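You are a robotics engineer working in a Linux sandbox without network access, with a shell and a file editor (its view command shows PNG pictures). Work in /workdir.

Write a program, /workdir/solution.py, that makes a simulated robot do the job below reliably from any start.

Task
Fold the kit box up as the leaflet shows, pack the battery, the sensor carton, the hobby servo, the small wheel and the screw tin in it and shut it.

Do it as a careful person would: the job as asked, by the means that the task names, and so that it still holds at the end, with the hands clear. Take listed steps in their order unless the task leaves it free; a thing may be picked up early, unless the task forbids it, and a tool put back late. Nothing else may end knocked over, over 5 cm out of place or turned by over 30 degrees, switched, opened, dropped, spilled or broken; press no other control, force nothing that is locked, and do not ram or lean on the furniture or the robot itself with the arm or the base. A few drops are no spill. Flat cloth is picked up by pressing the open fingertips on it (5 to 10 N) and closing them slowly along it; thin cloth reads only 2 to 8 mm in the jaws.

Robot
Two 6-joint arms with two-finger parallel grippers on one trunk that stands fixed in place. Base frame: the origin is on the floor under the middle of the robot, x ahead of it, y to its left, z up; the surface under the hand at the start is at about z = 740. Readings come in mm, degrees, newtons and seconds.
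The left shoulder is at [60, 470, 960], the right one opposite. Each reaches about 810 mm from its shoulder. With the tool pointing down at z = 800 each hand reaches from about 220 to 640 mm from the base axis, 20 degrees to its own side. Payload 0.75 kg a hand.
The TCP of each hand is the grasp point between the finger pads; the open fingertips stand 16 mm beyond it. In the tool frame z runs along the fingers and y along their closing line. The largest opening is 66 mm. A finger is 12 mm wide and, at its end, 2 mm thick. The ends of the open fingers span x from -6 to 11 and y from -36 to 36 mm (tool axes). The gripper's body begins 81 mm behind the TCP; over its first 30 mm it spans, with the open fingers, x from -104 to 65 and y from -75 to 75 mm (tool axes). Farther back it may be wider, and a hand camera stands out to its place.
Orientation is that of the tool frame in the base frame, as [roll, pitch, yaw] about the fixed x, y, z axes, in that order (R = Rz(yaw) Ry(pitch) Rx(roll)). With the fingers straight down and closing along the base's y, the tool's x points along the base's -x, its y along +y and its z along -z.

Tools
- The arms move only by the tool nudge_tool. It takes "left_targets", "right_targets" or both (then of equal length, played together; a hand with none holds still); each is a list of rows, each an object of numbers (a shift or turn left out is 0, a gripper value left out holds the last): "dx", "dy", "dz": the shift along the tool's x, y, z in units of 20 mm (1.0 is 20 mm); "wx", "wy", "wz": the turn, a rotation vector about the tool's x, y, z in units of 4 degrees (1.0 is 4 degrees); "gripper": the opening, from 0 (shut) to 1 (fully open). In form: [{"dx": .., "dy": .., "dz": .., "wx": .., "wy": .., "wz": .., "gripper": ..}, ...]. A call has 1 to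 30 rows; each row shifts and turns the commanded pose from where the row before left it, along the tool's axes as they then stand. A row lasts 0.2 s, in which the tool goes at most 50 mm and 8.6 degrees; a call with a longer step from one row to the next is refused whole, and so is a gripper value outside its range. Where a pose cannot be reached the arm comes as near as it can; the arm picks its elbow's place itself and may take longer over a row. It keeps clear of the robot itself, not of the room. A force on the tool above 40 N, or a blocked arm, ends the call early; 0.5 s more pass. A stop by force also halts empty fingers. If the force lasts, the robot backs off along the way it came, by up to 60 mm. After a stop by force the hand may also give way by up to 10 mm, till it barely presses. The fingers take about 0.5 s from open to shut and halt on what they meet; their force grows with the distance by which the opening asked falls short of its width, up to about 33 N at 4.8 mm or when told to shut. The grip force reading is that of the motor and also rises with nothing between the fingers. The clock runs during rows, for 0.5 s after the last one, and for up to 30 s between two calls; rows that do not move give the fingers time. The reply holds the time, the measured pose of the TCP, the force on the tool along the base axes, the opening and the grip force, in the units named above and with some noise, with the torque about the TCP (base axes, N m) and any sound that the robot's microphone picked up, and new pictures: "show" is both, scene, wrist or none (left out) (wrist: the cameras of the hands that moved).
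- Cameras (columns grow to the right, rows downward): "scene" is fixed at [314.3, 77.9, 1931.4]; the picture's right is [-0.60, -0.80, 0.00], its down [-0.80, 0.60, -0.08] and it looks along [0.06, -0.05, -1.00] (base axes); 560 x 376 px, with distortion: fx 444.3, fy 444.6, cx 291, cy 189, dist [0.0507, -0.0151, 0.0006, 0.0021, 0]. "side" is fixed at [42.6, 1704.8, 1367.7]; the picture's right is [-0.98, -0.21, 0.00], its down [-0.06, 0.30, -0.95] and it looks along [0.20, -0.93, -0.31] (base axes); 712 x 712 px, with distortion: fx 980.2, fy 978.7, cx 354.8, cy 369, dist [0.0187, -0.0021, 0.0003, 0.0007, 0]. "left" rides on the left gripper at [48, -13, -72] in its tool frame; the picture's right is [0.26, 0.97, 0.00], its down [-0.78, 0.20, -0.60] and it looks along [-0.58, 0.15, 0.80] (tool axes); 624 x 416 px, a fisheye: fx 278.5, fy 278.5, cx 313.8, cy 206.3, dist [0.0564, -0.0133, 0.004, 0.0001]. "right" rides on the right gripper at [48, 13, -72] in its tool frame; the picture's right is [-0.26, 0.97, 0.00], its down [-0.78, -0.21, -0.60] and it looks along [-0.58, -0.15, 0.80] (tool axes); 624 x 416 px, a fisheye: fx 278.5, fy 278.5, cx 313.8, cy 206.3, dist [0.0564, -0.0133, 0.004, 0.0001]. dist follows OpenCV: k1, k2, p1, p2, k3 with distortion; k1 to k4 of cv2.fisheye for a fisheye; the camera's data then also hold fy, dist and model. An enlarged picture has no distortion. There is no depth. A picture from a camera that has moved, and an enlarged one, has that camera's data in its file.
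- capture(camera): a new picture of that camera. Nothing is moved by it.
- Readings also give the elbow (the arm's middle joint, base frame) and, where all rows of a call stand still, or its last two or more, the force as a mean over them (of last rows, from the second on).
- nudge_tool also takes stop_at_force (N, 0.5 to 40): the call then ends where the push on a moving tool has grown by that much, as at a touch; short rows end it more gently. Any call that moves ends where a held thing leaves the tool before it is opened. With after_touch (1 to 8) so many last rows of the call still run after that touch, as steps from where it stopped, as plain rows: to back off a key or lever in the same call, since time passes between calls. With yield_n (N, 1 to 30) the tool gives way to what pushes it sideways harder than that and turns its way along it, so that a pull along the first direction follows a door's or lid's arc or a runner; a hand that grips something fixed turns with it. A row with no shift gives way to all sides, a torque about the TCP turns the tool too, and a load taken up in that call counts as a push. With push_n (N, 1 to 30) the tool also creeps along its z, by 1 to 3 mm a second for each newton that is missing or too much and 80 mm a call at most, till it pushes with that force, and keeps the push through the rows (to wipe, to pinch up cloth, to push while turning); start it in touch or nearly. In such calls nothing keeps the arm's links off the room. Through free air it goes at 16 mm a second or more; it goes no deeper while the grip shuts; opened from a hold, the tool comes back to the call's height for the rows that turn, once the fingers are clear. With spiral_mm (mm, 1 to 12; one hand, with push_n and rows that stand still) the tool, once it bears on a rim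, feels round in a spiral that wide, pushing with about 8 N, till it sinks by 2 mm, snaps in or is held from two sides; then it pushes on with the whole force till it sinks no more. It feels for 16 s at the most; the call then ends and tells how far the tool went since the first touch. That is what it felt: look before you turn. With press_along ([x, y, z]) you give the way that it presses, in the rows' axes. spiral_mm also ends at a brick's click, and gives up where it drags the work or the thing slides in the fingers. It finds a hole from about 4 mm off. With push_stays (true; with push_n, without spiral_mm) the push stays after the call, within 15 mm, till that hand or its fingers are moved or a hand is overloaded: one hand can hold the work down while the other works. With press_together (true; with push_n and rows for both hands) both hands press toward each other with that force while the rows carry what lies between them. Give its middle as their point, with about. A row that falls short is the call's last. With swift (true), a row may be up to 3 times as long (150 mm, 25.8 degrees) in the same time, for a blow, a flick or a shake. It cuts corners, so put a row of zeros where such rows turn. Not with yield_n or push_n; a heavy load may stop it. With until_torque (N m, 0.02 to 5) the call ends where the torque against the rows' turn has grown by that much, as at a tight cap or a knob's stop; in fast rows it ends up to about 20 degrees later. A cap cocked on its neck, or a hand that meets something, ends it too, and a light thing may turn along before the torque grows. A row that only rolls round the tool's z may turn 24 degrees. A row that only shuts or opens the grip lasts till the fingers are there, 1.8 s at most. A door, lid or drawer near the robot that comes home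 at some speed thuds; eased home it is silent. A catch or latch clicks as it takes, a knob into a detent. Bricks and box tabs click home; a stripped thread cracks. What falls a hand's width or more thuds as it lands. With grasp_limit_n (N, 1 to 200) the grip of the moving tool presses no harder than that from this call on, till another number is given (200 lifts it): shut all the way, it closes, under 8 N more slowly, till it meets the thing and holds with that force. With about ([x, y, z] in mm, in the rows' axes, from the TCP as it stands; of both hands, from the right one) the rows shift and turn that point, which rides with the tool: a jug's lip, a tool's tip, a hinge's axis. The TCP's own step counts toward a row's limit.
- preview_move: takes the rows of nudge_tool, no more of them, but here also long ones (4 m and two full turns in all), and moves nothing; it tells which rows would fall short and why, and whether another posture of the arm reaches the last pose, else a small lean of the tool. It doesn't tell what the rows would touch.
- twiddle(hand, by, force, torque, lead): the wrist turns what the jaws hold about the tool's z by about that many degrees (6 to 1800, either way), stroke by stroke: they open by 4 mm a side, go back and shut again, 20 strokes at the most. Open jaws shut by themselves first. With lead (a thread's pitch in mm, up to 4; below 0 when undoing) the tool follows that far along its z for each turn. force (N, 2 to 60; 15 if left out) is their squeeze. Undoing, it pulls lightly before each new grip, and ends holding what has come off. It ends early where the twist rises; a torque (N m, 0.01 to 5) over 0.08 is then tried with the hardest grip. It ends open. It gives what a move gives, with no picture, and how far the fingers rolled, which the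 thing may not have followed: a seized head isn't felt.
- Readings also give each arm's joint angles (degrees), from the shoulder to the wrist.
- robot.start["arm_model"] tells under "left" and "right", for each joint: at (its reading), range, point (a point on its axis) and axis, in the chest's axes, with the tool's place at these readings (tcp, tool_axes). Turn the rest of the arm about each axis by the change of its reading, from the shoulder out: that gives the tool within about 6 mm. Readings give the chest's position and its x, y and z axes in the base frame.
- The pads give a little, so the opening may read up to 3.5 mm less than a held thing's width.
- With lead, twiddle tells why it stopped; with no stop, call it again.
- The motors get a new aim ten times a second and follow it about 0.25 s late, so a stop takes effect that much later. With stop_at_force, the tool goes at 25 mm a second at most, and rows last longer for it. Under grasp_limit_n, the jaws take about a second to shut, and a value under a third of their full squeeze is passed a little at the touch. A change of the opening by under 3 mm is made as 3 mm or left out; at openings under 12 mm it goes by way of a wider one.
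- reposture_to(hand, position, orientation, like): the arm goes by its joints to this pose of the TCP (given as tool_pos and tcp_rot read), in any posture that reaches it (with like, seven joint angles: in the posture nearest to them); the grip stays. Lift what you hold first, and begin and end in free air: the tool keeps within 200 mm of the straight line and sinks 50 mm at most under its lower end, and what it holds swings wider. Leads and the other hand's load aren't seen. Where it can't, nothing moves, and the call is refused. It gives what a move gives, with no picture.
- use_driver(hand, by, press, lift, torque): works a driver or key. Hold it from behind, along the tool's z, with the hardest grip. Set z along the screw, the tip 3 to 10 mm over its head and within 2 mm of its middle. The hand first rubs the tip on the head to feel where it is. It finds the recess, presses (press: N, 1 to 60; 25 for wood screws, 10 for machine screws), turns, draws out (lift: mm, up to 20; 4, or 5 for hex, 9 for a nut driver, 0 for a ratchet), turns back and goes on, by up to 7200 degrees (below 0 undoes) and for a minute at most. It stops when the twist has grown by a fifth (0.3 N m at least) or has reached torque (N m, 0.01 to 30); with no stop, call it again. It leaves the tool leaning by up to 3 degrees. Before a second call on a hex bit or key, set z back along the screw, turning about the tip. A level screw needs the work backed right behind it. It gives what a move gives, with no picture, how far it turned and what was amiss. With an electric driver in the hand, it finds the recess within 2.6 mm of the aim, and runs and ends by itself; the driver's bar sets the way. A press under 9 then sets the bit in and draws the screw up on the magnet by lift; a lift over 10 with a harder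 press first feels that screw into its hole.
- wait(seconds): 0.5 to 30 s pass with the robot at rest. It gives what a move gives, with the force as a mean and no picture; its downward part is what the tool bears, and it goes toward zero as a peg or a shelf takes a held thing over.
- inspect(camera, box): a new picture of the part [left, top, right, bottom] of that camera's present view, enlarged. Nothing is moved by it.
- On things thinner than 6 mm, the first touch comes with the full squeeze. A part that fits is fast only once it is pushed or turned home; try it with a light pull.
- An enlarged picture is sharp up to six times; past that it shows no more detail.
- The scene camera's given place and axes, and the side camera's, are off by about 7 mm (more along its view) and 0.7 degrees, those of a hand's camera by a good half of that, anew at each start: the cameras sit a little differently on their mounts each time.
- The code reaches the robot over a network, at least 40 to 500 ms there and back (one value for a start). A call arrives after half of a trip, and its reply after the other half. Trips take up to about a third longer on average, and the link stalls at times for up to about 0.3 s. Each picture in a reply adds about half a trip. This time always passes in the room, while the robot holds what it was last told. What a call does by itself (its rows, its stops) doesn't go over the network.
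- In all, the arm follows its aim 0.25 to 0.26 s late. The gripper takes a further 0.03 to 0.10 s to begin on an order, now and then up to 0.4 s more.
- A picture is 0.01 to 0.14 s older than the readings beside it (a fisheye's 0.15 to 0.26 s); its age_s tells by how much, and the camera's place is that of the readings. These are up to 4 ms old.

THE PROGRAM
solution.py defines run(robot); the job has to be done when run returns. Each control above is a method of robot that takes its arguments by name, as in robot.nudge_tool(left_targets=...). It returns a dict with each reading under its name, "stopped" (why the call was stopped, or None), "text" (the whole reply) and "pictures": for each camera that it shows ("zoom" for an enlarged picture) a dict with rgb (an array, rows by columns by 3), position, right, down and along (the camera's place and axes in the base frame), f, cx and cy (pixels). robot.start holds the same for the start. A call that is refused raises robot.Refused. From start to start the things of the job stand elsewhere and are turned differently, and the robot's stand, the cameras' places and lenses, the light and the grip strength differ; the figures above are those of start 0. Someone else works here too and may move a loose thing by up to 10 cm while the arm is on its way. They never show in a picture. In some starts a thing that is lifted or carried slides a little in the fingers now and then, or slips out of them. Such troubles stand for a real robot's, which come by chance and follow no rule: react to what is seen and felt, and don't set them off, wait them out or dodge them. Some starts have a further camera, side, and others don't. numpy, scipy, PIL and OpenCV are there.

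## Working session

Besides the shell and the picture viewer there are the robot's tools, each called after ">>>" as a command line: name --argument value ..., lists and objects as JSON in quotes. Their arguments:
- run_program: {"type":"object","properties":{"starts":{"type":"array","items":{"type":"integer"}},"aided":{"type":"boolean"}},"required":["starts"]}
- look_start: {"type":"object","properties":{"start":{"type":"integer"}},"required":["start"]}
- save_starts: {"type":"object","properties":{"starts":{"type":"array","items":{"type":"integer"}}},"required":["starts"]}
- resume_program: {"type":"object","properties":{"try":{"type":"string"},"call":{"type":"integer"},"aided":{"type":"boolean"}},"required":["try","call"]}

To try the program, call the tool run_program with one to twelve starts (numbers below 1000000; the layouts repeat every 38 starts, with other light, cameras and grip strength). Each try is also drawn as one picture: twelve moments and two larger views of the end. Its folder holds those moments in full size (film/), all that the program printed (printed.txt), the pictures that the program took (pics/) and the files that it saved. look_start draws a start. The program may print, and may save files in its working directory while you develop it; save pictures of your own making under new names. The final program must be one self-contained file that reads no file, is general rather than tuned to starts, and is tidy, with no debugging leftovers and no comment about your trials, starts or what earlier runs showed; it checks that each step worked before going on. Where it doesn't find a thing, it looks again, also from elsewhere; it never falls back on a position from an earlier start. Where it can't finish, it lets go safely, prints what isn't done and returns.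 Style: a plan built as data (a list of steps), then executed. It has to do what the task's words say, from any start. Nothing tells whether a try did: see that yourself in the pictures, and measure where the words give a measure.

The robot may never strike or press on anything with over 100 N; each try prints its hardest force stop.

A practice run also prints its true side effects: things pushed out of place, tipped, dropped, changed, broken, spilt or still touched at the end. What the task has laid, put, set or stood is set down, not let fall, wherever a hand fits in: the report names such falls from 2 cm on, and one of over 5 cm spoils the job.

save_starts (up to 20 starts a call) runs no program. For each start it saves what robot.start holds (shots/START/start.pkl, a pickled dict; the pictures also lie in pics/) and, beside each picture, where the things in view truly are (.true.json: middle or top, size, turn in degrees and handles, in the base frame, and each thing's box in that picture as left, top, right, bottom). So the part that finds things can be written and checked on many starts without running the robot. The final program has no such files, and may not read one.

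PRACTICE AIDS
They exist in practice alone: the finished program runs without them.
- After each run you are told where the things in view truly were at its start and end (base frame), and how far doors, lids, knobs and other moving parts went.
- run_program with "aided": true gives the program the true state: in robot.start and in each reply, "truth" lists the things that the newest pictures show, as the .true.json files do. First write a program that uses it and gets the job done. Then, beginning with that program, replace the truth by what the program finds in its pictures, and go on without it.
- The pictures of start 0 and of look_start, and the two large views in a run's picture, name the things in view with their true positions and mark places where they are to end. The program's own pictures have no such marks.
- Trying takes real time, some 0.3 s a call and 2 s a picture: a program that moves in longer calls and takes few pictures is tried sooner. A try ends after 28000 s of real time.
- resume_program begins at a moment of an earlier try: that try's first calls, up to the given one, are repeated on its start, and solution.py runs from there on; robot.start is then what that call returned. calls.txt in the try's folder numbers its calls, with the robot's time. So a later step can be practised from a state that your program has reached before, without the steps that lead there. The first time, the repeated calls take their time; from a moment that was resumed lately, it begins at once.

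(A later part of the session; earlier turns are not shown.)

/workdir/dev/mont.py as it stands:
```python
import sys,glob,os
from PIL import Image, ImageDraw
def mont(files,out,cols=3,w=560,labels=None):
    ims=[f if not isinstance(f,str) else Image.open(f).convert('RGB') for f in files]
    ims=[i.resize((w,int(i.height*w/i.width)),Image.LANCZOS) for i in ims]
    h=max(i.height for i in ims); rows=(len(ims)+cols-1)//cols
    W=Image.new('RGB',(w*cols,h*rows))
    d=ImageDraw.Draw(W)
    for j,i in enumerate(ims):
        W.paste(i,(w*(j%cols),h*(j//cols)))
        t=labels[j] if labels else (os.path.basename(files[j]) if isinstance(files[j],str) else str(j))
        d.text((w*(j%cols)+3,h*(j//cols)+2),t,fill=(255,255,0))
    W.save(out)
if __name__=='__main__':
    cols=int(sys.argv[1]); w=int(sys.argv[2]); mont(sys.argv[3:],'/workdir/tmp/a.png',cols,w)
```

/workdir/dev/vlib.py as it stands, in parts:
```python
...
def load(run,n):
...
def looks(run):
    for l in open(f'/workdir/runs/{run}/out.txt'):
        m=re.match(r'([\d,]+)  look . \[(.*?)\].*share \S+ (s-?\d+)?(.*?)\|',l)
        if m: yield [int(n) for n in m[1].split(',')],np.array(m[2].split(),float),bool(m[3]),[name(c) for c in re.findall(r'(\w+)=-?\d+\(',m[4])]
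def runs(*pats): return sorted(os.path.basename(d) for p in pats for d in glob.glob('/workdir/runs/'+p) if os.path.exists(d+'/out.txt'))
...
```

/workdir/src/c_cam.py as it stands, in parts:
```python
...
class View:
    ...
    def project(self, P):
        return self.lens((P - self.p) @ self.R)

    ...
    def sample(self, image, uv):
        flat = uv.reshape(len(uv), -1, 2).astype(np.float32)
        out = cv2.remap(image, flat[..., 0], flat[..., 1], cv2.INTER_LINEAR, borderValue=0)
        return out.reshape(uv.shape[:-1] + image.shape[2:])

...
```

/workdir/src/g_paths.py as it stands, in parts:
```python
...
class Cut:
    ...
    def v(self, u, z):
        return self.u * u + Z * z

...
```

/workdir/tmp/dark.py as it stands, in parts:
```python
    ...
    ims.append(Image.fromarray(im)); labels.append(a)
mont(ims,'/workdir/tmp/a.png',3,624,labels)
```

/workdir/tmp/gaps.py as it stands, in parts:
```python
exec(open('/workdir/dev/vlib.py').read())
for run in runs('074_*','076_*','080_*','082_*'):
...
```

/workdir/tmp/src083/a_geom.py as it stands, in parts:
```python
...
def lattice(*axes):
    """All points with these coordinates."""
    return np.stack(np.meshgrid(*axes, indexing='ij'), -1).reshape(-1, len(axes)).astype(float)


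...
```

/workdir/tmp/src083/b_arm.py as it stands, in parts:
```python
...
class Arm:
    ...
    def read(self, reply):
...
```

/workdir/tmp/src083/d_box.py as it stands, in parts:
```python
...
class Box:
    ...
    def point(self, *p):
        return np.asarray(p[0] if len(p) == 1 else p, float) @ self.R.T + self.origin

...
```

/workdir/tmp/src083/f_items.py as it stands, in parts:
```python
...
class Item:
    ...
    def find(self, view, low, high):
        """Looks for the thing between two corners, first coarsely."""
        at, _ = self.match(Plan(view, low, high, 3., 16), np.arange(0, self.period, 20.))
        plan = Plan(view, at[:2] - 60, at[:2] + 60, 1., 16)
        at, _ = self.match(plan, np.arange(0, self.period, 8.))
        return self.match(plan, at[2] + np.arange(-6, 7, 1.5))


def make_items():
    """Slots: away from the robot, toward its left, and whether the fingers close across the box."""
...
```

>>> resume_program --try "080_start17" --call 232 --aided true

```text
start 17: the program ran to its end; ended at 1131 s after 84 calls; force stops 0; side effects: none; picture: runs/084_start17/film.png
truly, at the start (base frame, mm): kit box middle [425.0, 171.0, 741.0], turned 173.0 degrees; battery middle [368.0, 614.0, 749.0], turned 97.0 degrees; kit box inside top [424.0, 169.0, 743.0], turned 173.0 degrees; sensor carton middle [344.0, 503.0, 750.0], turned -133.0 degrees; hobby servo middle [578.0, 409.0, 750.0], turned -4.0 degrees; small wheel middle [288.0, -301.0, 750.0], turned 94.0 degrees; screw tin middle [559.0, -276.0, 750.0], turned -140.0 degrees; kit box right back ear middle [293.0, 63.0, 741.0], turned to 0.0 degrees (shut 90.0, open 0.0); kit box right lid wing middle [289.0, -60.0, 741.0], turned to 0.0 degrees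 (shut 90.0, open 0.0); kit box lid middle [396.0, -69.0, 741.0], turned to 0.0 degrees (shut 90.0, open 0.0); kit box back wall middle [410.0, 48.0, 741.0], turned to -0.0 degrees (shut 90.0, open 0.0); kit box right side middle [307.0, 185.0, 741.0], turned to 0.0 degrees (shut 90.0, open 0.0); kit box inner wall middle [446.0, 352.0, 741.0], turned to -0.0 degrees (shut 90.0, open 0.0); kit box lid flap middle [383.0, -181.0, 741.0], turned to 0.0 degrees (shut 90.0, open 0.0); kit box wall top middle [443.0, 323.0, 741.0], turned to -0.0 degrees (shut 90.0, open 0.0); kit box front wall middle [439.0, 293.0, 741.0], turned to -0.0 degrees (shut 90.0, open 0.0)
truly, at the end (base frame, mm): kit box middle [403.0, 27.0, 741.0], turned -179.0 degrees; battery middle [377.0, 20.0, 752.0], turned 1.0 degrees; small wheel middle [439.0, -22.0, 753.0], turned 137.0 degrees; screw tin middle [369.0, -35.0, 753.0], turned -70.0 degrees; kit box wall top middle [401.0, 121.0, 795.0], turned to 81.5 degrees (shut 90.0, open 0.0); kit box front wall middle [401.0, 124.0, 768.0], turned to 89.5 degrees (shut 90.0, open 0.0); kit box inner wall middle [401.0, 117.0, 769.0], turned to 97.7 degrees (shut 90.0, open 0.0); kit box lid flap middle [401.0, 113.0, 767.0], turned to 85.9 degrees (shut 90.0, open 0.0); kit box lid middle [404.0, 20.0, 792.0], turned to 93.9 degrees (shut 90.0, open 0.0); kit box right lid wing middle [318.0, 21.0, 771.0], turned to 94.4 degrees (shut 90.0, open 0.0); kit box right side middle [312.0, 25.0, 768.0], turned to 90.6 degrees (shut 90.0, open 0.0); kit box left lid wing middle [487.0, 25.0, 771.0], turned to 99.4 degrees (shut 90.0, open 0.0); kit box left side middle [494.0, 30.0, 768.0], turned to 90.9 degrees (shut 90.0, open 0.0); kit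 box back wall middle [406.0, -70.0, 768.0], turned to 87.8 degrees (shut 90.0, open 0.0); kit box right back ear middle [344.0, -67.0, 768.0], turned to 89.8 degrees (shut 90.0, open 0.0); kit box left back ear middle [467.0, -65.0, 768.0], turned to 89.5 degrees (shut 90.0, open 0.0)
truly, parts that move: kit box right back ear turns from 90 (shut) to 0 (open) degrees: 0 at the start, 0 to 90 on the way, 89.8 at the end; kit box right lid wing turns from 90 (shut) to 0 (open) degrees: 0 at the start, 0 to 94.6 on the way, 94.4 at the end; kit box lid turns from 90 (shut) to 0 (open) degrees: 0 at the start, -2.9 to 93.9 on the way, 93.9 at the end; kit box back wall turns from 90 (shut) to 0 (open) degrees: -0 at the start, -0 to 90.5 on the way, 87.8 at the end; kit box right side turns from 90 (shut) to 0 (open) degrees: 0 at the start, 0 to 90.7 on the way, 90.6 at the end; kit box inner wall turns from 90 (shut) to 0 (open) degrees: -0 at the start, -0 to 98.1 on the way, 97.7 at the end; kit box lid flap turns from 90 (shut) to 0 (open) degrees: 0 at the start, 0 to 127.5 on the way, 85.9 at the end; kit box wall top turns from 90 (shut) to 0 (open) degrees: -0 at the start, -0 to 81.5 on the way, 81.5 at the end
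Trouble trying to shut the lid: TEST 1
Trouble trying to shut the lid: TEST 2
```

```bash
cd /workdir; cut -c1-210 runs/084_start17/out.txt; python3 dev/mont.py 3 600 runs/084_start17/p*.jpg
```

```text
232 == 20 shut the lid t=794
233,234  look r [400.5   6.6 179.4] err [ 2.5 -0.4  0.4] share 0.78/2 s236 back=1(0) lid=-1(-0) | front=90 top=81 inner=98 flap=65 Rs=91 Rbe=90 Rw=95 Ls=91 Lw=100
235  look l [400.4   9.3 179.4] err [2.4 2.3 0.4] share 0.65/1   | 
237    miss [0.9 0.3 2. ] l [  1 -89  60] F[ 0 -2 27] w0 | r [  2 380 192] F[-1  1  1] w66
238    miss [ 0.8 -0.6  2.5] l [  1 -89  60] F[-1  0 28] w0 | r [  1 332  26] F[0 0 2] w2
242,243  look r [401.7   6.1 179.8] err [ 2.7 -0.9 -0.2] share 0.77/2 s236 back=10(8) lid=-5(?) | front=90 top=81 inner=98 back=8 flap=66 Rs=91 Rbe=90 Rw=95 Ls=91 Lbe=88
246    miss [ 0.4 -0.8  4.5] l [  1 -92  60] F[-1 -1 27] w0 | r [  0 -39 155] F[3 4 1] w0
249,250  look r [400.7   1.  179.5] err [ 1.7 -6.  -0.5] share 0.66/2 s298 back=48(45) lid=25(27) | front=90 top=81 inner=98 back=45 lid=27 flap=65 Rs=91 Rbe=90 Rw=95 Ls=91 Lbe=88
252    miss [ 3.7 -3.3  3.3] l [  1 -97  60] F[-1 -2 28] w0 | r [ 4 76 73] F[2 3 1] w66
254    miss [ 3.4 -2.7  3. ] l [   1 -134   84] F[-2  2 -2] w0 | r [ 3 70 67] F[2 4 2] w63
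255  look l [401.3  12.  181.2] err [2.3 2.  0.2] share 0.62/9   | 
256   GAP 130 lid=56(57)
257    miss [ 3.2 -4.4  4.6] l [   1 -189   49] F[-1  0  1] w66 | r [ 6 79 61] F[-1  0  4] w63
258  look l [401.   12.  181.3] err [2.  2.  0.3] share 0.65/1   | 
259   GAP 102 lid=65(65)
259 TROUBLE TEST 1 ['shut', '_tuck']
259    at l [   1 -189   50] F[ 0 -1  0] w66 | r [ 6 79 60] F[-1  0  4] w63
260   peek trouble front=90 top=81 inner=98 back=90 lid=65 flap=64 Rbe=90 Rw=94 Lbe=90 Lw=100
266   found again [400.5  13.6 181.2]
267,268  look r [401.1   8.2 181.1] err [ 3.1 -2.8  0.1] share 0.66/2 s176 back=47(?) lid=33(35) | front=90 top=81 inner=98 lid=35 flap=64 Rs=91 Rw=94 Ls=91 Lw=100
269,270  look l [400.6  13.3 181.3] err [2.6 2.3 0.3] share 0.57/18   | 
272    miss [ 2.8 -1.   1.4] l [  3 -90  59] F[ 2 -3 30] w0 | r [  2 379 188] F[0 0 0] w66
274    miss [ 3.4 -3.2 -2.6] l [  3 -91  59] F[-1 -1 26] w0 | r [ 3 76 67] F[2 2 1] w66
276    miss [ 3.1 -1.5 -2.4] l [   0 -136   85] F[-2  1 -2] w0 | r [ 3 71 62] F[2 3 1] w63
277  look l [401.1  12.9 181.1] err [3.1 1.9 0.1] share 0.63/9   | 
278   GAP 91 lid=68(68)
279    miss [ 3.  -2.2 -4.3] l [  -1 -190   51] F[0 0 1] w66 | r [ 3 70 64] F[ 0  0 -1] w63
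280  look l [401.2  12.9 181.2] err [3.2 1.9 0.2] share 0.64/9   | 
281   GAP 108 lid=63(63)
283    miss [ 9.8 12.8  4.1] l [ 10 -49  93] F[-2 -1  3] w43 | r [ 5 65 69] F[-1  3 -3] w63
283 TROUBLE TEST 2 ['shut', '_tuck']
283    at l [ 10 -49  93] F[-2 -1  3] w43 | r [ 5 65 69] F[-1  3 -3] w63
284   peek trouble front=90 top=81 inner=98 back=90 lid=69 flap=126 Rbe=90 Rw=94 Lbe=90
289   found again [401.2  12.9 181.2]
290,291  look r [399.6  16.1 181.1] err [3.6 4.1 0.1] share 0.62/18 s118 back=43(46) lid=40(38) | top=81 back=46 lid=38 flap=74 Rs=91 Rbe=90 Rw=94 Lbe=88 Lw=99
292,293  look l [398.   14.6 181. ] err [ 2.   2.6 -0. ] share 0.59/18   | 
295    miss [ 2.6 -0.2  2. ] l [  3 -89  60] F[ 0  0 24] w0 | r [ -2 381 189] F[ 0  0 -1] w66
297    miss [ 3.5 -2.5 -0.6] l [  3 -90  60] F[-3  1 23] w0 | r [ 3 77 69] F[2 3 1] w66
299    miss [ 3.2 -2.1 -1.2] l [   1 -136   86] F[-3  2 -2] w0 | r [ 3 70 63] F[2 3 2] w63
300  look l [398.5  14.1 181.1] err [2.5 2.1 0.1] share 0.62/9   | 
301   GAP 90 lid=68(67)
302    miss [ 3.5 -2.2 -3. ] l [   0 -192   51] F[0 0 0] w66 | r [ 4 69 66] F[-2 -1 -2] w63
303  look l [398.6  14.7 181.1] err [2.6 2.7 0.1] share 0.67/1   | 
304   GAP 106 lid=64(62)
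306    miss [11.7 14.1  4.6] l [ 12 -51  69] F[-1 -2  3] w43 | r [ 7 67 70] F[-1  3 -1] w64
308    miss [ 2.3 -1.6 -1.1] l [  2 -78  55] F[ 4 -4  6] w57 | r [12 61 72] F[-1 -1 -1] w63
311  look l [404.9  29.8 181.4] err [1.9 2.8 0.4] share 0.83/9   | 
312   GAP 54 lid=78(94)
313,314  look r [406.8  26.7 181.2] err [ 3.8 -0.3  0.2] share 0.72/2 s193 back=101(?) lid=79(94) | front=90 top=82 inner=98 lid=94 flap=86 Rs=91 Rw=94 Ls=91 Lw=99
315   peek trouble front=90 top=82 inner=98 lid=94 flap=86 Rs=91 Rw=94 Ls=91 Lw=99
316 DONE t=1130
```

```bash
cd /workdir && cat src/a_geom.py src/f_items.py; sed -n 110,200p src/c_cam.py
```

```text
import re
from functools import partial

import cv2
import numpy as np
from scipy.optimize import least_squares
from scipy.spatial import ConvexHull
from scipy.spatial.transform import Rotation

TABLE = 740.0
X, Y, Z = np.eye(3)


class Failed(Exception):
    """A step did not work and could not be put right."""


def vec(*a):
    return np.array(a, float)


def unit(v):
    v = np.asarray(v, float)
    return v / (np.linalg.norm(v, axis=-1, keepdims=True) + 1e-12)


def rot(w):
    """Rotation matrix of a rotation vector in degrees."""
    return cv2.Rodrigues(np.radians(np.asarray(w, float)))[0]


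def rotvec(R):
    return Rotation.from_matrix(R).as_rotvec(degrees=True)


def nearest_rotation(A):
    u, _, v = np.linalg.svd(np.asarray(A, float))
    return u @ v


def sind(a):
    return np.sin(np.radians(a))


def cosd(a):
    return np.cos(np.radians(a))


def wrap(a, period=360.0):
    return (a + period / 2) % period - period / 2


def lattice(*axes):
    """All points with these coordinates."""
    return np.stack(np.meshgrid(*axes, indexing='ij'), -1).reshape(-1, len(axes)).astype(float)


def aim(fingers, camera):
    """Tool axes with the fingers along one direction and the camera on the side of another."""
    z = unit(fingers)
    x = unit(camera - np.dot(camera, z) * z)
    return np.column_stack([x, np.cross(z, x), z])



# ---------------------------------------------------------------- the things to pack

TOP = ((-150, -700), (900, 750))               # corners of the region in which things are looked for
THICK = 20.0                                   # how high the things stand
GRIP_HEIGHT = 4.5                              # of the fingertips over the table as they take a thing
# log(red / green) and log(blue / green), less those of the table
HUES = {'table': (0, 0), 'grey': (.23, -.27), 'green': (-.5, -.68), 'red': (1.05, -.5), 'yellow': (.36, -1.05),
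        'blue': (-.08, .33)}


class Plan:
    """A picture laid flat on a level, as maps of how much each cell has of each colour."""

    def __init__(self, view, low, high, cell, height):
        self.low, self.cell = vec(*low), cell
        xs, ys = (np.arange(a, b, cell) for a, b in zip(low, high))
        self.grid = np.stack(np.broadcast_arrays(xs[:, None], ys[None], TABLE + height), -1)
        uv = view.project(self.grid)
        seen = view.inside(uv) & (unit(self.grid - view.p) @ view.R[:, 2] > .3)
        log = np.log(view.sample(view.rgb, uv) + 6)
        hue = log[..., ::2] - log[..., 1:2] - view.table_hue
        near = np.exp(-np.linalg.norm(hue[..., None, :] - np.array(list(HUES.values())), axis=-1) / .06)
        self.maps = dict(zip(HUES, np.moveaxis(near / near.sum(-1, keepdims=True) * seen[..., None], -1, 0)))
        table, size = self.maps['table'], (int(160 / cell),) * 2
        level = (cv2.blur(log[..., 1] * table, size) + .01 * view.table_level) / (cv2.blur(table, size) + .01)
        bright = np.clip((log[..., 1] - level + .5) / .4, 0, 1)
        self.maps['white'], self.maps['black'] = self.maps['grey'] * bright, self.maps['grey'] * (1 - bright)
        self.maps['table'] = table * np.clip((log[..., 1] - level + 1.5) / .4, 0, 1)

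    def of(self, colours):
        return sum(self.maps[c] for c in colours.split()).astype(np.float32)


class Item:
    """A thing to pack. The fingers close along its y; marks: colours and half sizes of what shows from above."""

    def __init__(self, name, size, width, marks, slot, period=180, grasp=0., sure=.5):
        self.name, self.width, self.marks, self.slot = name, width, marks, slot
        self.period, self.grasp, self.sure = period, grasp, sure
        self.corners = (lattice((-.5, .5), (-.5, .5), (0,)) * (*size, 0) if period
                        else np.array([rot(Z * a) @ X * size[0] / 2 for a in range(0, 360, 30)]))
        self.radius = np.linalg.norm(self.corners, axis=1).max()
        self.opening = min(OPENING, width + 22)
        self.at, self.score = None, 0.

    def grip_point(self):
        return vec(*self.at[:2], TABLE + GRIP_HEIGHT) + rot(Z * self.at[2]) @ X * self.grasp

    def top_point(self):
        return vec(*self.grip_point()[:2], TABLE + THICK)

    def top(self):
        return self.corners @ rot(Z * self.at[2]).T + (*self.at[:2], TABLE + THICK)

    def stencils(self, yaw, cell):
        """For each mark, the weight of each cell around the thing's middle."""
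        s = np.arange(-int((self.radius + 8) / cell), int((self.radius + 8) / cell) + 1) * cell
        x, y = np.moveaxis(np.stack(np.meshgrid(s, s, indexing='ij'), -1) @ rot(Z * yaw)[:2, :2], -1, 0)
        taken = np.zeros(x.shape)
        for colours, shapes in self.marks:
            depth = np.max([r[0] - np.hypot(x, y) if len(r) == 1 else np.minimum(r[1] - np.abs(x - r[0]), r[2] - np.abs(y))
                            for r in shapes], 0)
            part = np.clip(depth / cell + .5, 0, 1) * (1 - taken)
            taken += part
            yield colours, (part / part.sum()).astype(np.float32)

    def match(self, plan, yaws):
        """The best place and turn of the thing in a plan, and how well it fits there (0 to 1)."""
        best = (-1,)
        for yaw in yaws if self.period else [0.]:
            fits = [cv2.filter2D(plan.of(colours), -1, stencil, borderType=cv2.BORDER_CONSTANT)
                    for colours, stencil in self.stencils(yaw, plan.cell)]
            score = np.prod(np.maximum(fits, 1e-4), 0) ** (1 / len(fits))
            i = np.unravel_index(score.argmax(), score.shape)
            best = max(best, (score[i], *plan.grid[i][:2], yaw))
        return vec(*best[1:]), best[0]

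    def find(self, view, low, high):
        """Looks for the thing between two corners, first coarsely."""
        at, _ = self.match(Plan(view, low, high, 3., 16), np.arange(0, self.period, 20.))
        plan = Plan(view, at[:2] - 60, at[:2] + 60, 1., 16)
        at, _ = self.match(plan, np.arange(0, self.period, 8.))
        return self.match(plan, at[2] + np.arange(-6, 7, 1.5))


def make_items():
    """Slots: away from the robot, toward its left, and whether the fingers close across the box."""
    ground = 'table white'
    return [Item('battery', (70, 37), 36, [('green white', [(0, 28, 12)]), ('green', [(0, 33.5, 17.5)]),
                                           (ground, [(0, 39, 23)])], (-30, 0, False)),
            Item('sensor carton', (60, 44), 44, [('red white', [(0, 26, 16)]), ('red', [(0, 30.5, 22.5)]),
                                                 (ground, [(0, 36, 28)])], (36, 46, True)),
            Item('hobby servo', (44, 50), 40, [('blue white', [(-8, 11, 16)]), ('blue', [(-4, 18.5, 20.5), (6, 2, 27)]),
                                               (ground, [(-4, 24, 27)])], (-37, 52, True), 360, -10),
            Item('small wheel', (54, 54), 54, [('yellow', [(18.5,)]), ('black', [(27,)]), (ground, [(33,)])],
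                 (33, -44, True), 0),
            Item('screw tin', (48, 48), 47, [('grey', [(15,)]), ('white', [(23.5,)]), ('table', [(30,)])],
                 (-36, -52, True), 0, sure=.8)]


def find_stand(view):
    """The corners of the leaflet's stand, a white board that leans back at 60 degrees; none if it does not show."""
    def board(up, across, yaw):
        return np.c_[up * cosd(60), across, up * sind(60)] @ rot(Z * yaw).T

    def contrast(places, yaw, inset):
        rim = [np.r_[lattice((d,), np.linspace(-200, 200, 14)), lattice(np.linspace(20, 200, 7), (d - 210, 210 - d))]
               for d in (inset, -inset)]
        inner, outer = (view.project(places[:, None] + board(*points.T, yaw)) for points in rim)
        step = np.log((view.sample(view.red, inner) + 9) / (view.sample(view.red, outer) + 9))
        return (np.clip(step, -.1, .4) / .4 * view.inside(inner) * view.inside(outer)).mean(1)

    foot, yaw = vec(660, 50, TABLE), 0
    for cell, nx, ny, turns in ((14, 14, 25, np.arange(-28, 29, 4)), (3, 6, 6, np.arange(-5, 5.1, 1))):
        places = foot + cell * lattice(range(-nx, nx + 1), range(-ny, ny + 1), (0,))
        scores = np.array([contrast(places, yaw + turn, cell + 1) for turn in turns])
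        i, j = np.unravel_index(scores.argmax(), scores.shape)
        foot, yaw = places[j], yaw + turns[i]
    corners = np.r_[board(*lattice((0, 306), (-210, 210)).T, yaw), lattice((195,), (-210, 210), (3,)) @ rot(Z * yaw).T]
    return foot + corners if scores.max() > .3 else None


def find_bin(yellow):
    """The upper corners of the parts bin, from the cells of TOP that show its yellow; none if it does not show."""
    _, labels, stats, _ = cv2.connectedComponentsWithStats(np.uint8(yellow))
    if len(stats) < 2 or stats[1:, 4].max() < 25:
        return None
    cells = np.argwhere(labels == 1 + stats[1:, 4].argmax()) * 10. + TOP[0]
    return np.vstack([np.c_[cells, np.zeros(len(cells))] + d for d in lattice((-5, 100), (-5, 5), (TABLE + 128,))])
            rings = [[(x, side * (self.width / 2 + y), -h) for x in (-7 - .35 * h, 7 + .3 * h) for y in (-1, 4 + .42 * h)]
                     for h in (-2, 15, 30, 42, 52, 60, 68)]
            pixels = self.lens((np.array(rings) - p) @ R).astype(np.int32)
            for pair in zip(pixels, pixels[1:]):
                cv2.fillConvexPoly(self.hidden, cv2.convexHull(np.vstack(pair)), 1)

    def in_tool(self, mount):
        D = rot(mount[3:])
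        return D @ self.seat[0] + mount[:3], D @ self.seat[1]

    def place(self):
        (p, R), (cp, cR) = self.arm.fk(self.q), self.in_tool(self.arm.mount)
        self.p, self.R = p + R @ cp, R @ cR

    def across(self, P, along, outward):
        """Pixels of edge points and the picture's direction across the edge, pointing outward."""
        u = self.project(P)
        t = self.project(P + along * .5) - u
        n = unit(np.c_[t[:, 1], -t[:, 0]])
        return u, n * np.sign(((self.project(P + outward * .5) - u) * n).sum(1))[:, None]


def card_edges(view, u, n, reach):
    """Looks across each edge point for the step from white card to blue table."""
    s = np.arange(-reach - 4, reach + 4.1, .5)
    uv = u[:, None] + s[None, :, None] * n[:, None]
    red, blue = view.sample(view.red, uv), view.sample(view.blueness, uv)
    i, k = np.arange(8, len(s) - 8), np.arange(len(u))
    before, step, after = (red[:, i - 2 + d] - red[:, i + 2 + d] for d in (-1, 0, 1))
    good = ((np.maximum(blue[:, i + 5], blue[:, i + 8]) > blue[:, i - 6] + .1) & (red[:, i - 6] > 50)
            & (step > .12 * red[:, i - 6]) & (step >= before) & (step >= after))
    score = np.where(good, np.log(np.maximum(step, 1)) - np.abs(s[i]) / reach, -9)
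    j = score.argmax(1)
    a, b, c = before[k, j], step[k, j], after[k, j]
    off = s[i[j]] + .25 * (c - a) / np.maximum(2 * b - a - c, 1e-3)
    return (score[k, j] > -9) & view.inside(u), u + off[:, None] * n


def finger_lines(width):
    """Points, directions and inner points of the fingers' silhouette near their tips (from TIP)."""
    P, T, inner = [], [], []
    for s in (1, -1):
        near, far, back = (vec(x, s * (width / 2 + e), 16.88) for x, e in ((8.2, .12), (-1.54, .12), (8.2, 2.55)))
        for a, b, parts in ((near, far, np.linspace(.2, .8, 5)),
                            (far, far + 40 * vec(-.35, s * .09, -1), np.linspace(.08, 1, 10)),
                            (back, back + 30 * vec(.21, s * .42, -1), np.linspace(.1, 1, 10))):
            for t in parts:
                P.append(a + t * (b - a))
                T.append(unit(b - a))
                inner.append(vec(0, s * (width / 2 + 3), 0))
    return np.array(P) - TIP, np.array(T), np.array(inner) - TIP


def fit_mount(views):
    """How a hand's camera sits on its mount, from the outline of the open fingers."""
    def pixels(view, mount, P):
        p, R = view.in_tool(mount)
        return view.lens((P - p) @ R)

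    mount = np.zeros(6)
    for reach in (25, 25, 15, 8, 4, 3):
        found = []
        for view in views:
            P, T, inner = finger_lines(view.width)
            u = pixels(view, mount, P)
            t = pixels(view, mount, P + T) - u
            n = unit(np.c_[t[:, 1], -t[:, 0]])
            n *= np.sign(((u - pixels(view, mount, inner)) * n).sum(1))[:, None]
            s = np.arange(-reach - 3, reach + 3.1, .5)
            light = view.sample(view.rgb, u[:, None] + s[None, :, None] * n[:, None]).max(2)
            i, k, root = np.arange(6, len(s) - 6), np.arange(len(u)), np.sqrt(light)
            step = np.where(light[:, i - 5] < 90, root[:, i + 2] - root[:, i - 2], 0)
            j = step.argmax(1)
            slope = np.stack([light[k, i[j] + d + 1] - light[k, i[j] + d - 1] for d in range(-4, 5)], 1).clip(0)
            off = s[i[j]] + .5 * (slope @ np.arange(-4, 5)) / (slope.sum(1) + 1e-6)
            good = step[k, j] > 1.5
            found.append((view, P[good], (u + off[:, None] * n)[good], n[good]))

        def misses(m):
            edge = [((pixels(v, m, P) - u) * n).sum(1) / max(.4, reach / 6) for v, P, u, n in found]
            return np.r_[np.concatenate(edge) / np.sqrt(len(views)), m[:3] / 6, m[3:] / .4]

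        mount = least_squares(misses, mount, loss='soft_l1', f_scale=.5).x
    return mount
```

```bash
cd /workdir && cat src/d_box.py; dev/o.sh 083_start37 15 20 | cut -c1-150
```

```text
# ---------------------------------------------------------------- the kit box
# Box axes: origin on the table under the floor's middle, y toward the lid, z up.

CARD = 2.8
SIDE, END, EAR, WALL = 91.6, 96.6, 93.2, 53.0
ROLL, LID_END, WING = 156.3, 332.4, 87.0


def mirrored(half):
    return np.array(list(half) + [(-x, y) for x, y in half[::-1]], float)


def make_panels():
    """name: (parent, point on the crease, direction away from it, outline when flat)."""
    panels = {
        'floor': (None, None, None, mirrored([(SIDE, -END), (SIDE, END)])),
        'front': ('floor', (0, -END), (0, -1), mirrored([(92.3, -END - WALL), (92.3, -101.7), (90.8, -END)])),
        'top': ('front', (0, -END - WALL), (0, -1), mirrored([(87.9, -ROLL), (88.3, -END - WALL)])),
        'inner': ('top', (0, -ROLL), (0, -1), mirrored(
            [(33, -206.4), (35.7, -209.4), (65.7, -209.4), (68.5, -206.4), (84.9, -206.4), (87.9, -ROLL)])),
        'back': ('floor', (0, END), (0, 1), mirrored([(90.8, END), (90.8, END + WALL)])),
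        'lid': ('back', (0, END + WALL), (0, 1), mirrored([(WING, END + WALL), (WING, LID_END)])),
        'flap': ('lid', (0, LID_END), (0, 1), mirrored([(81.6, LID_END), (69.7, 375.8)]))}
    ear = np.array([(94.5, EAR), (141.6, EAR), (141.6, 132), (131.5, 152.4), (94.5, 152.4)])
    wall = np.array([(SIDE, -EAR), (143.3, -EAR), (143.3, EAR), (SIDE, EAR)])
    wing = np.array([(WING, 155.8), (95, 157.6), (103, 162.8), (113, 173.4), (122.3, 187.5), (131, 204.8),
                     (131.4, 307.4), (WING, 325)])
    for s in (1, -1):
        panels['side', s] = 'floor', (s * SIDE, 0), (s, 0), (wall * (s, 1))[::s]
        panels['front ear', s] = ('side', s), (0, -EAR), (0, -1), (ear * (s, -1))[::-s]
        panels['back ear', s] = ('side', s), (0, EAR), (0, 1), (ear * (s, 1))[::s]
        panels['wing', s] = 'lid', (s * WING, 0), (s, 0), (wing * (s, 1))[::s]
    return panels


PANELS = make_panels()
SLOTS = [np.array([(x - 18.5, -92), (x - 18.5, -87.2), (x + 18.5, -87.2), (x + 18.5, -92)]) for x in (50.1, -50.1)]


def in_outline(outline, xy):
    """Which of the points lie inside a polygon."""
    a, b = outline[:, None], np.roll(outline, -1, 0)[:, None]
    spans = (a[..., 1] > xy[:, 1]) != (b[..., 1] > xy[:, 1])
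    at = a[..., 0] + (xy[:, 1] - a[..., 1]) * (b[..., 0] - a[..., 0]) / (b[..., 1] - a[..., 1] + 1e-9)
    return (spans & (xy[:, 0] < at)).sum(0) % 2 == 1


def edge_points(outline, step=5.0):
    """Points along an outline with their outward directions."""
    P, N = [], []
    for a, b in zip(outline, np.roll(outline, -1, 0)):
        length = np.linalg.norm(b - a)
        if length > 9:
            t = (b - a) / length
            for s in np.linspace(3, length - 3, max(1, int(length / step))):
                P.append(a + s * t)
                N.append((t[1], -t[0]))
    return np.array(P), np.array(N)


def blank_rim():
    """Points on the upper rim of the flat blank where the table shows beside it."""
    P, N = map(np.vstack, zip(*[edge_points(o) for o in [p[3] for p in PANELS.values()] + SLOTS]))
    free = ~np.any([in_outline(p[3], P + 4 * N) for p in PANELS.values()], 0)
    free |= np.any([in_outline(o, P + N) for o in SLOTS], 0)
    return np.c_[P, np.full(len(P), CARD)][free], np.c_[N, np.zeros(len(N))][free]


RIM, RIM_OUT = blank_rim()


class Box:
    """Where the box lies and how far each crease is folded."""

    def __init__(self, x, y, yaw):
        self.at = vec(x, y, yaw)
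        self.fold = {name: 0.0 for name in PANELS}
        self.loose = []                        # creases that are being worked on, and may stand at any angle

    @property
    def R(self):
        return rot(Z * self.at[2])

    @property
    def origin(self):
        return vec(self.at[0], self.at[1], TABLE)

    def point(self, *p):
        return np.asarray(p[0] if len(p) == 1 else p, float) @ self.R.T + self.origin

    def local(self, P):
        return (P - self.origin) @ self.R

    def moved(self, at):
        other = Box(*at)
        other.fold, other.loose = dict(self.fold), self.loose
        return other

    def folded(self, fold):
        other = self.moved(self.at)
        other.fold.update(fold)
        return other

    def outlines(self):
        """Each panel's corners as they now stand, in box axes."""
        return [np.c_[panel[3], np.full(len(panel[3]), CARD / 2)] @ R.T + t
                for panel, (R, t) in zip(PANELS.values(), self.frames().values())]

    def frames(self):
        """For each panel the turn and shift from its flat place to its folded one, in box axes."""
        out = {}
        for name, (parent, crease, away, _) in PANELS.items():
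            if parent is None:
                out[name] = np.eye(3), np.zeros(3)
                continue
            R, t = out[parent]
            D, pivot = rot(vec(away[1], -away[0], 0) * self.fold[name]), vec(*crease, CARD / 2)
            out[name] = R @ D, R @ (pivot - D @ pivot) + t
        return out


def find_box(view, box, yaws, within=np.inf, cell=4.0):
    """Puts the box where its shape best matches what is white in a picture from above; returns the match (0 to 1).

    Within a distance of its last place, all that is not table counts as card, since walls lie in shade."""
    xs, ys = np.arange(-150, 1000, cell), np.arange(-700, 700, cell)
    grid = np.stack(np.broadcast_arrays(xs[:, None], ys[None], TABLE + CARD), -1)
    uv = view.project(grid)
    rgb, blue = view.sample(view.rgb, uv), view.sample(view.blueness, uv)
    on_top = (grid[..., 0] > 230) & (grid[..., 0] < 700) & (np.abs(grid[..., 1]) < 550) & (rgb.max(2) > 25)
    split = np.mean(np.percentile(blue[on_top], [12, 75]))
    table = (blue > split) & (rgb[..., 2] > rgb[..., 1])
    near = cv2.blur(rgb[..., 2] * table, (61, 61)) / (cv2.blur(table.astype(np.float32), (61, 61)) + 1e-3)
    white = ~table & (rgb.min(2) > .6 * rgb.max(2)) & (rgb.max(2) > near)
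    shown = np.float32(np.where(table, -1, white | np.isfinite(within)))
    half, best = int(330 / cell), (-np.inf,)
    allowed = np.linalg.norm(grid[half:-half, half:-half] - box.point(0, 83, 0), axis=-1) < within
    for yaw in yaws:
        R, shape = rot(Z * yaw)[:2, :2], np.zeros((2 * half + 1,) * 2, np.uint8)
        for outline in box.outlines():
            corners = ((outline[:, :2] - (0, 83)) @ R.T / cell + half)[:, ::-1]
            cv2.fillPoly(shape, [np.round(corners * 16).astype(np.int32)], 1, shift=4)
        ring = cv2.dilate(shape, np.ones((9, 9), np.uint8)) - shape
        core = cv2.erode(shape, np.ones((9, 9), np.uint8))
        pattern = shape - .8 * core - ring.astype(np.float32)
        score = cv2.matchTemplate(shown, pattern.astype(np.float32), cv2.TM_CCORR) * allowed / np.abs(pattern).sum()
        i, j = np.unravel_index(score.argmax(), score.shape)
        if score[i, j] > best[0]:
            best = score[i, j], vec(xs[i + half], ys[j + half]) - R @ (0, 83), yaw
    box.at = vec(*best[1], best[2])
    return best[0]


class Sight:
    """A camera's place in box axes as found from edge points, and how sure it is."""

    def __init__(self, view, box, P, u, n):
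        self.view, self.count = view, len(P)
        self.p, self.R = box.local(view.p), box.R.T @ view.R

        def edge(x):
            return ((view.lens((P - self.p - x[:3]) @ (rot(x[3:]) @ self.R)) - u) * n).sum(1)

        J = np.column_stack([edge(e * .01) - edge(e * 0) for e in np.eye(6)]) / .01
        doubt = np.linalg.inv(J.T @ J + 1e-3 * np.eye(6)) + np.diag([.7 ** 2] * 3 + [.2 ** 2] * 3)
        self.weights = np.linalg.cholesky(np.linalg.inv(doubt)).T

    def miss(self, box):
        self.view.place()
        return np.r_[box.local(self.view.p) - self.p, rotvec(box.R.T @ self.view.R @ self.R.T)]


def fit_view(view, box, reaches, spread):
    """Moves a view until the flat blank's rim lies on the picture's; returns the edge points found."""
    P, N = box.point(RIM), RIM_OUT @ box.R.T
    p0, R0, x = view.p, view.R, np.zeros(6)
    pivot = p0 if view.arm is None else view.arm.fk(view.q)[0]

    def put(x):
        view.p, view.R = pivot + rot(x[3:]) @ (p0 - pivot) + x[:3], rot(x[3:]) @ R0

    def misses(x):
        put(x)
        edge = ((view.project(P[good]) - u[good]) * n[good]).sum(1)
        return np.r_[edge / max(.4, reach / 5), x[:3] / spread[0], x[3:] / spread[1]]

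    for reach in reaches:
        guess, n = view.across(P, np.cross(N, Z), N)
        good, u = card_edges(view, guess, n, reach)
        x = least_squares(misses, x, loss='cauchy', x_scale=[1, 1, 1, .3, .3, .3]).x
        put(x)
    good &= np.abs(((view.project(P) - u) * n).sum(1)) < .8
    return Sight(view, box, RIM[good], u[good], n[good])


def calibrate(box, sights):
    """Fits the arms' joint offsets and the blank's place to what the hands' cameras saw of it."""
    arms = list({sight.view.arm: None for sight in sights})
    at0, mounts = box.at.copy(), [arm.mount.copy() for arm in arms]
    spread = np.r_[[1.2, 1.2, 1.2, 2.5, 2.5, 2.5], [.1, .25, .5, .5], [1.5] * 3, [.7] * 3, [.3] * 3]

    def misses(x):
        box.at = at0 + x[:3]
        for arm, mount, y in zip(arms, mounts, x[3:].reshape(-1, 19)):
            arm.offset, arm.droop, arm.shift, arm.mount = y[:6], np.r_[0, y[6:10], 0], y[10:13], mount + y[13:]
        return np.concatenate([x / np.r_[30, 30, 2, np.tile(spread, len(arms))]]
                              + [sight.weights @ sight.miss(box) for sight in sights])

    fit = least_squares(misses, np.zeros(3 + 19 * len(arms)), loss='soft_l1', f_scale=2, max_nfev=15)
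    return np.sqrt(np.mean(misses(fit.x)[len(fit.x):] ** 2))

209 == 15 pack the battery t=799
211 look l [402. 10.3 179.2] err [-2. -0.7 0.2] share 0.68/1 | 
212 look r [399.9 9.6 179.4] err [-4.1 -1.4 0.4] share 0.89/1 | 
213 item battery [264. 417. 176.] 0.89 true [263.0, 417.0, 749.0] 176.0
214 item battery [265. 417. 176.] 0.89 true [263.0, 417.0, 749.0] 176.0
216 miss [-0.1 1.1 -0.4] l [139 -405 4] F[-1 0 -1] w0 | r [0 301 147] F[-2 -1 -1] w66
216 TROUBLE the battery is not properly in the fingers ['pack', 'grasp']
216 at l [139 -405 4] F[-1 0 -1] w0 | r [0 301 147] F[-2 -1 -1] w66
217 peek trouble flap=67 Rbe=88 Rw=100 Lbe=89 Lw=101
221 found again [399.9 9.6 179.4]
222 look r [401.1 9.7 179.4] err [-2.9 -1.3 0.4] share 0.87/1 | 
223 item battery [255. 342. 176.] 0.89 true [256.0, 342.0, 749.0] 176.0
224 item battery [259. 340. 176.] 0.89 true [256.0, 342.0, 749.0] 176.0
226 miss [-0.1 -0. -0.7] l [145 -329 4] F[0 0 2] w36 | r [1 299 151] F[1 0 0] w66
228 look r [400.9 9.7 179.4] err [-3.1 -1.3 0.4] share 0.78/1 | 
229 miss [0.8 -2. -1.1] l [31 2 5] F[1 -2 8] w36 | r [-1 299 151] F[1 1 0] w66
230 == 16 pack the sensor carton t=864
231 look r [400.8 9.7 179.4] err [-3.2 -1.3 0.4] share 0.78/1 | 
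232 item sensor carton [389. 362. 85.] 0.79 true [388.0, 362.0, 750.0] -95.0
233 item sensor carton [390. 360. 85.] 0.79 true [388.0, 362.0, 750.0] -95.0
235 miss [0.7 -0.7 -0.3] l [15 -351 4] F[-1 0 2] w42 | r [0 301 149] F[1 0 0] w66
237 look r [401.1 9.7 179.4] err [-2.9 -1.3 0.4] share 0.80/1 | 
238 miss [3.2 -2.9 0.1] l [-33 -44 6] F[3 -2 6] w42 | r [1 301 148] F[0 -1 1] w66
239 == 17 pack the hobby servo t=891
240 look r [401. 9.6 179.4] err [-3. -1.4 0.4] share 0.81/1 | 
241 item hobby servo [357. 460. 197.] 0.78 true [355.0, 459.0, 750.0] 109.0
242 item hobby servo [358. 459. 200.] 0.78 true [355.0, 459.0, 750.0] 109.0
244 miss [0.2 -0.9 1.4] l [38 -453 6] F[2 0 0] w39 | r [-1 300 151] F[-1 0 -1] w66
246 look r [400.6 9.6 179.4] err [-3.4 -1.4 0.4] share 0.78/1 | 
247 miss [2.1 -2.2 1.4] l [39 -40 8] F[1 -2 6] w39 | r [-2 300 152] F[0 0 0] w66
248 == 18 pack the small wheel t=918
249 look l [401.7 9.6 179.2] err [-2.3 -1.4 0.2] share 0.70/1 | 
250 item small wheel [342. -451. 0.] 0.84 true [344.0, -450.0, 750.0] 125.0
251 item small wheel [343. -450. 0.] 0.84 true [344.0, -450.0, 750.0] 125.0
253 miss [-0.8 0. -0.5] l [3 -260 151] F[-2 1 -1] w66 | r [52 460 4] F[-1 0 3] w52
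255 look l [402.9 10.6 179.1] err [-1.1 -0.4 0.1] share 0.74/1 | 
256 miss [-0.5 -0.3 9.9] l [5 -259 151] F[-2 1 0] w66 | r [-34 48 16] F[8 10 20] w52
257 == 19 pack the screw tin t=945
258 look l [404.4 10.6 178.9] err [0.4 -0.4 -0.1] share 0.72/1 | 
259 item screw tin [510. -363. 0.] 0.91 true [512.0, -363.0, 750.0] 70.0
260 item screw tin [510. -362. 0.] 0.91 true [512.0, -363.0, 750.0] 70.0
262 miss [1.1 0.4 -0.1] l [1 -259 152] F[1 -1 0] w66 | r [-111 371 4] F[3 1 1] w46
263 TROUBLE stopped in row 8 (right hand): the held thing left the tool; the commanded pose is now the measured one ['pack', 'carry', 'move', 'move', 
263 at l [1 -259 152] F[2 -1 -1] w66 | r [-107 357 77] F[1 0 -1] w0
264 peek trouble flap=67 Rw=100 Lw=101
268 found again [404.4 10.6 178.9]
269 look l [403.9 11.1 179. ] err [-0.1 0.1 0. ] share 0.73/1 | 
270 item screw tin [516.3 -378.9 0. ] 0.91 true [518.0, -379.0, 750.0] 74.0
271 item screw tin [515.3 -377.9 0. ] 0.91 true [518.0, -379.0, 750.0] 74.0
273 miss [1.5 0.2 -1. ] l [-2 -259 151] F[1 0 0] w66 | r [-116 387 3] F[1 0 1] w46
275 look l [403.9 11.4 179. ] err [-0.1 0.4 -0. ] share 0.67/1 | 
276 miss [2.2 0.1 1.4] l [-2 -259 151] F[1 0 1] w66 | r [38 57 8] F[2 1 6] w46
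277 == 20 shut the lid t=1003
278,279 look r [403.1 6.4 178.6] err [-0.9 -4.6 -0.4] share 0.75/2 s223 back=2(?) lid=-2(-0) | flap=67 Rbe=88 Rw=100 Lw=101
280,281 look l [402.8 10.7 179.3] err [-1.2 -0.3 0.3] share 0.62/18 | 
283 miss [2.1 -1.1 1.5] l [2 -90 59] F[2 -3 30] w0 | r [2 381 186] F[0 -1 0] w66
284 miss [0.4 -2.1 -0.8] l [2 -90 59] F[2 -2 29] w0 | r [0 330 23] F[-1 -1 2] w2
288,289 look r [403.4 6.7 179. ] err [-1.6 -4.3 0. ] share 0.78/2 s236 back=10(?) lid=-5(?) | flap=67 Rbe=88 Lbe=89
292 miss [1.2 -1.3 -1.6] l [3 -95 59] F[-1 -1 27] w0 | r [1 -38 148] F[3 4 0] w0
295,296 look r [403.8 4.5 179.3] err [-1.2 -6.5 -0.7] share 0.62/18 s126 back=46(?) lid=29(?) | flap=67 Rbe=89 Rw=100 Lbe=90
298 miss [4.2 -1.1 -1.4] l [3 -98 59] F[-3 1 23] w0 | r [4 77 67] F[3 4 1] w65
300 miss [3. -3.2 -1. ] l [-1 -137 84] F[-3 2 -2] w0 | r [3 69 61] F[2 3 2] w62
301 look l [405. 12.6 179.9] err [-1. -1.4 -0.1] share 0.76/1 | 
302 GAP 104 lid=64(64)
304 miss [10.6 12.7 4.4] l [11 -53 68] F[-2 -2 2] w43 | r [8 69 61] F[1 4 2] w63
306 miss [2.4 -0.1 -2.3] l [2 -76 56] F[3 -3 1] w55 | r [12 61 63] F[1 2 1] w62
309 look l [409. 26.5 180.9] err [-3. -0.5 -0.1] share 0.81/9 | 
310 GAP 55 lid=78(?)
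311,312 look r [410.9 23.3 180.4] err [-1.1 -3.7 -0.6] share 0.74/2 s188 back=106(?) lid=74(94) | lid=94 flap=86 Rw=100 
313 peek trouble lid=94 flap=86 Rw=100 
314 DONE t=1180
```

```bash
cd /workdir && grep -A1 "TROUBLE.*\(left the tool\|slipped\)" runs/0[678]*/out.txt | grep -v "^--" | cut -c1-60,150-260 | paste - - | cut -c1-250; echo; grep -h "TROUBLE" runs/07[3-9]*/out.txt runs/08[0-3]*/out.txt | sed 's/^[0-9]* TROUBLE //; s/\[.*//; s/[0-9]\+/N/g' | cut -c1-90 | sort | uniq -c | sort -rn; grep -A1 "TROUBLE.*\(left the tool\|slipped\)" runs/0[678]*/out.txt | grep " at " | cut -c1-140
```

```text
runs/062_start0/out.txt:77 TROUBLE stopped in row 7 (left hat', 'move', 'move', 'move', 'play']	runs/062_start0/out.txt-77    at l [ -1 -85  18] F[-2  1  1]
runs/071_start18/out.txt:240 TROUBLE stopped in row 11 (righ, 'carry', 'move', 'move', 'move', 'play']	runs/071_start18/out.txt-240    at l [   5 -259  151] F[ 0 -
runs/076_start12/out.txt:242 TROUBLE stopped in row 15 (left 'carry', 'move', 'move', 'move', 'play']	runs/076_start12/out.txt-242    at l [ -27 -230   45] F[0 0 
runs/076_start12/out.txt:264 TROUBLE stopped in row 15 (left 'carry', 'move', 'move', 'move', 'play']	runs/076_start12/out.txt-264    at l [  44 -204   49] F[ 2 -
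runs/076_start47/out.txt:225 TROUBLE stopped in row 11 (righ, 'carry', 'move', 'move', 'move', 'play']	runs/076_start47/out.txt-225    at l [  -2 -260  148] F[ 1 -
runs/076_start47/out.txt:236 TROUBLE stopped in row 5 (right 'carry', 'move', 'move', 'move', 'play']	runs/076_start47/out.txt-236    at l [   0 -259  151] F[0 0 
runs/076_start49/out.txt:208 TROUBLE stopped in row 6 (left 'carry', 'move', 'move', 'move', 'play']	runs/076_start49/out.txt-208    at l [ -26 -406   36] F[-1  
runs/076_start8/out.txt:215 TROUBLE stopped in row 9 (left hcarry', 'move', 'move', 'move', 'play']	runs/076_start8/out.txt-215    at l [ -15 -227   36] F[ 1 -1
runs/083_start37/out.txt:263 TROUBLE stopped in row 8 (right 'carry', 'move', 'move', 'move', 'play']	runs/083_start37/out.txt-263    at l [   1 -259  152] F[ 2 -
runs/083_start77/out.txt:255 TROUBLE stopped in row 8 (right 'carry', 'move', 'move', 'move', 'play']	runs/083_start77/out.txt-255    at l [   3 -261  151] F[-2  
runs/083_start82/out.txt:245 TROUBLE stopped in row 20 (left 'carry', 'move', 'move', 'move', 'play']	runs/083_start82/out.txt-245    at l [  68 -256   38] F[ 0 -

     13 the box is not where it was 
     10 a panel cannot be made out 
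      6 stopped in row N (left hand): the force on the tool passed its limit at N N (the readings 
      5 stopped in row N (right hand): the force on the tool passed its limit at N N (the readings
      5 stopped in row N (left hand): the held thing left the tool; the commanded pose is now the 
      4 stopped in row N (right hand): the held thing left the tool; the commanded pose is now the
      4 a hand fell short of its way 
      3 the sensor carton is out of reach 
      3 the lid does not stay down 
      3 the left hand did not land on the box 
      3 the battery is not properly in the fingers 
      3 end 
      2 the sensor carton is no longer where it was 
      2 the hobby servo is not properly in the fingers 
      1 the tabs did not click 
      1 the small wheel is not properly in the fingers 
      1 the lid is not where the hand should hold it 
      1 the left arm cannot reach 
      1 the hobby servo is no longer where it was 
      1 the flap does not go behind the front wall 
      1 the fingertips did not land on the sensor carton 
runs/062_start0/out.txt-77    at l [ -1 -85  18] F[-2  1  1] w27 | r [ 2 73  5] F[1 2 6] w0
runs/071_start18/out.txt-240    at l [   5 -259  151] F[ 0 -1  0] w66 | r [-40 463   6] F[-1  0  1] w0
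runs/076_start12/out.txt-242    at l [ -27 -230   45] F[0 0 0] w0 | r [  6 299 150] F[-1 -1  0] w66
runs/076_start12/out.txt-264    at l [  44 -204   49] F[ 2 -2  1] w20 | r [ -1 299 151] F[0 0 0] w66
runs/076_start47/out.txt-225    at l [  -2 -260  148] F[ 1 -1  0] w66 | r [-60 350  79] F[-1  1 -1] w16
runs/076_start47/out.txt-236    at l [   0 -259  151] F[0 0 0] w66 | r [-73 388  71] F[1 0 0] w0
runs/076_start49/out.txt-208    at l [ -26 -406   36] F[-1  1 -2] w2 | r [  1 301 149] F[-2 -1 -1] w66
runs/076_start8/out.txt-215    at l [ -15 -227   36] F[ 1 -1  1] w0 | r [ 96 404 251] F[1 0 0] w66
runs/083_start37/out.txt-263    at l [   1 -259  152] F[ 2 -1 -1] w66 | r [-107  357   77] F[ 1  0 -1] w0
runs/083_start77/out.txt-255    at l [   3 -261  151] F[-2  1  0] w66 | r [ 32 428  57] F[-1  0 -2] w20
runs/083_start82/out.txt-245    at l [  68 -256   38] F[ 0 -1  0] w0 | r [  1 301 148] F[ 0 -1  1] w66
```

```bash
cd /workdir && cat > tmp/inbox.py <<'E'
exec(open('/workdir/dev/vlib.py').read())
ims=[];labs=[]
for run in runs('083_*'):
    L=open(f'/workdir/runs/{run}/out.txt').read().split('== 20')[1].split('\n')[1]
    n=int(L.split(',')[0]); box,v,T,true=load(run,n)
    g=lattice(np.arange(-110,110,.7),np.arange(-110,110,.7),(20,)).reshape(315,315,3)
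    im=v.sample(v.rgb,v.project(box.point(g))); ims.append(Image.fromarray(im.astype('u1'))); labs.append(run)
    out=[]
    for it in make_items():
        at,s=it.find(v,box.at[:2]-100,box.at[:2]+100); out.append('%.2f%s'%(s,(at[:2]-T[it.name]['centre'][:2]).round().astype(int)))
    print(run,n,*out)
mont(ims,'/workdir/tmp/a.png',6,315,labs)
E
python3 tmp/inbox.py
```

```text
083_start112 228 0.80[2 1] 0.40[-40 -16] 0.80[ 4 -3] 0.55[-3  1] 0.58[-37  -7]
083_start34 227 0.85[2 1] 0.81[-2 -3] 0.72[4 4] 0.70[-1  0] 0.63[-38  90]
083_start35 252 0.90[ 3 -2] 0.77[ 0 -7] 0.76[ 5 -1] 0.57[-3 -1] 0.66[-40 120]
083_start37 278 0.90[ 0 -3] 0.77[ 5 -9] 0.79[2 0] 0.62[-5 -3] 0.62[-46  89]
083_start76 231 0.89[-1 -6] 0.80[5 1] 0.74[ 1 -3] 0.68[-5 -7] 0.65[-41  84]
083_start77 279 0.84[-5  0] 0.80[-8 -5] 0.79[-3  1] 0.59[-11   1] 0.60[-54 127]
083_start79 246 0.89[-1 -5] 0.73[-18   3] 0.80[ 0 -1] 0.43[-7 -3] 0.66[-43  89]
083_start81 217 0.86[ 2 -2] 0.77[-1 13] 0.75[3 1] 0.53[-4  0] 0.63[-47  86]
083_start82 280 0.84[6 1] 0.80[  8 -10] 0.79[5 2] 0.68[6 3] 0.64[-35 121]
083_start84 231 0.88[-3  3] 0.78[-6 19] 0.79[-1  6] 0.63[-7  4] 0.64[-42  94]
083_start92 271 0.82[-4 -1] 0.72[-8 -6] 0.79[-2 -3] 0.62[-1 -7] 0.65[-48 112]
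083_start93 237 0.85[1 2] 0.80[-2 10] 0.75[3 6] 0.47[-4  4] 0.64[-39  94]
```

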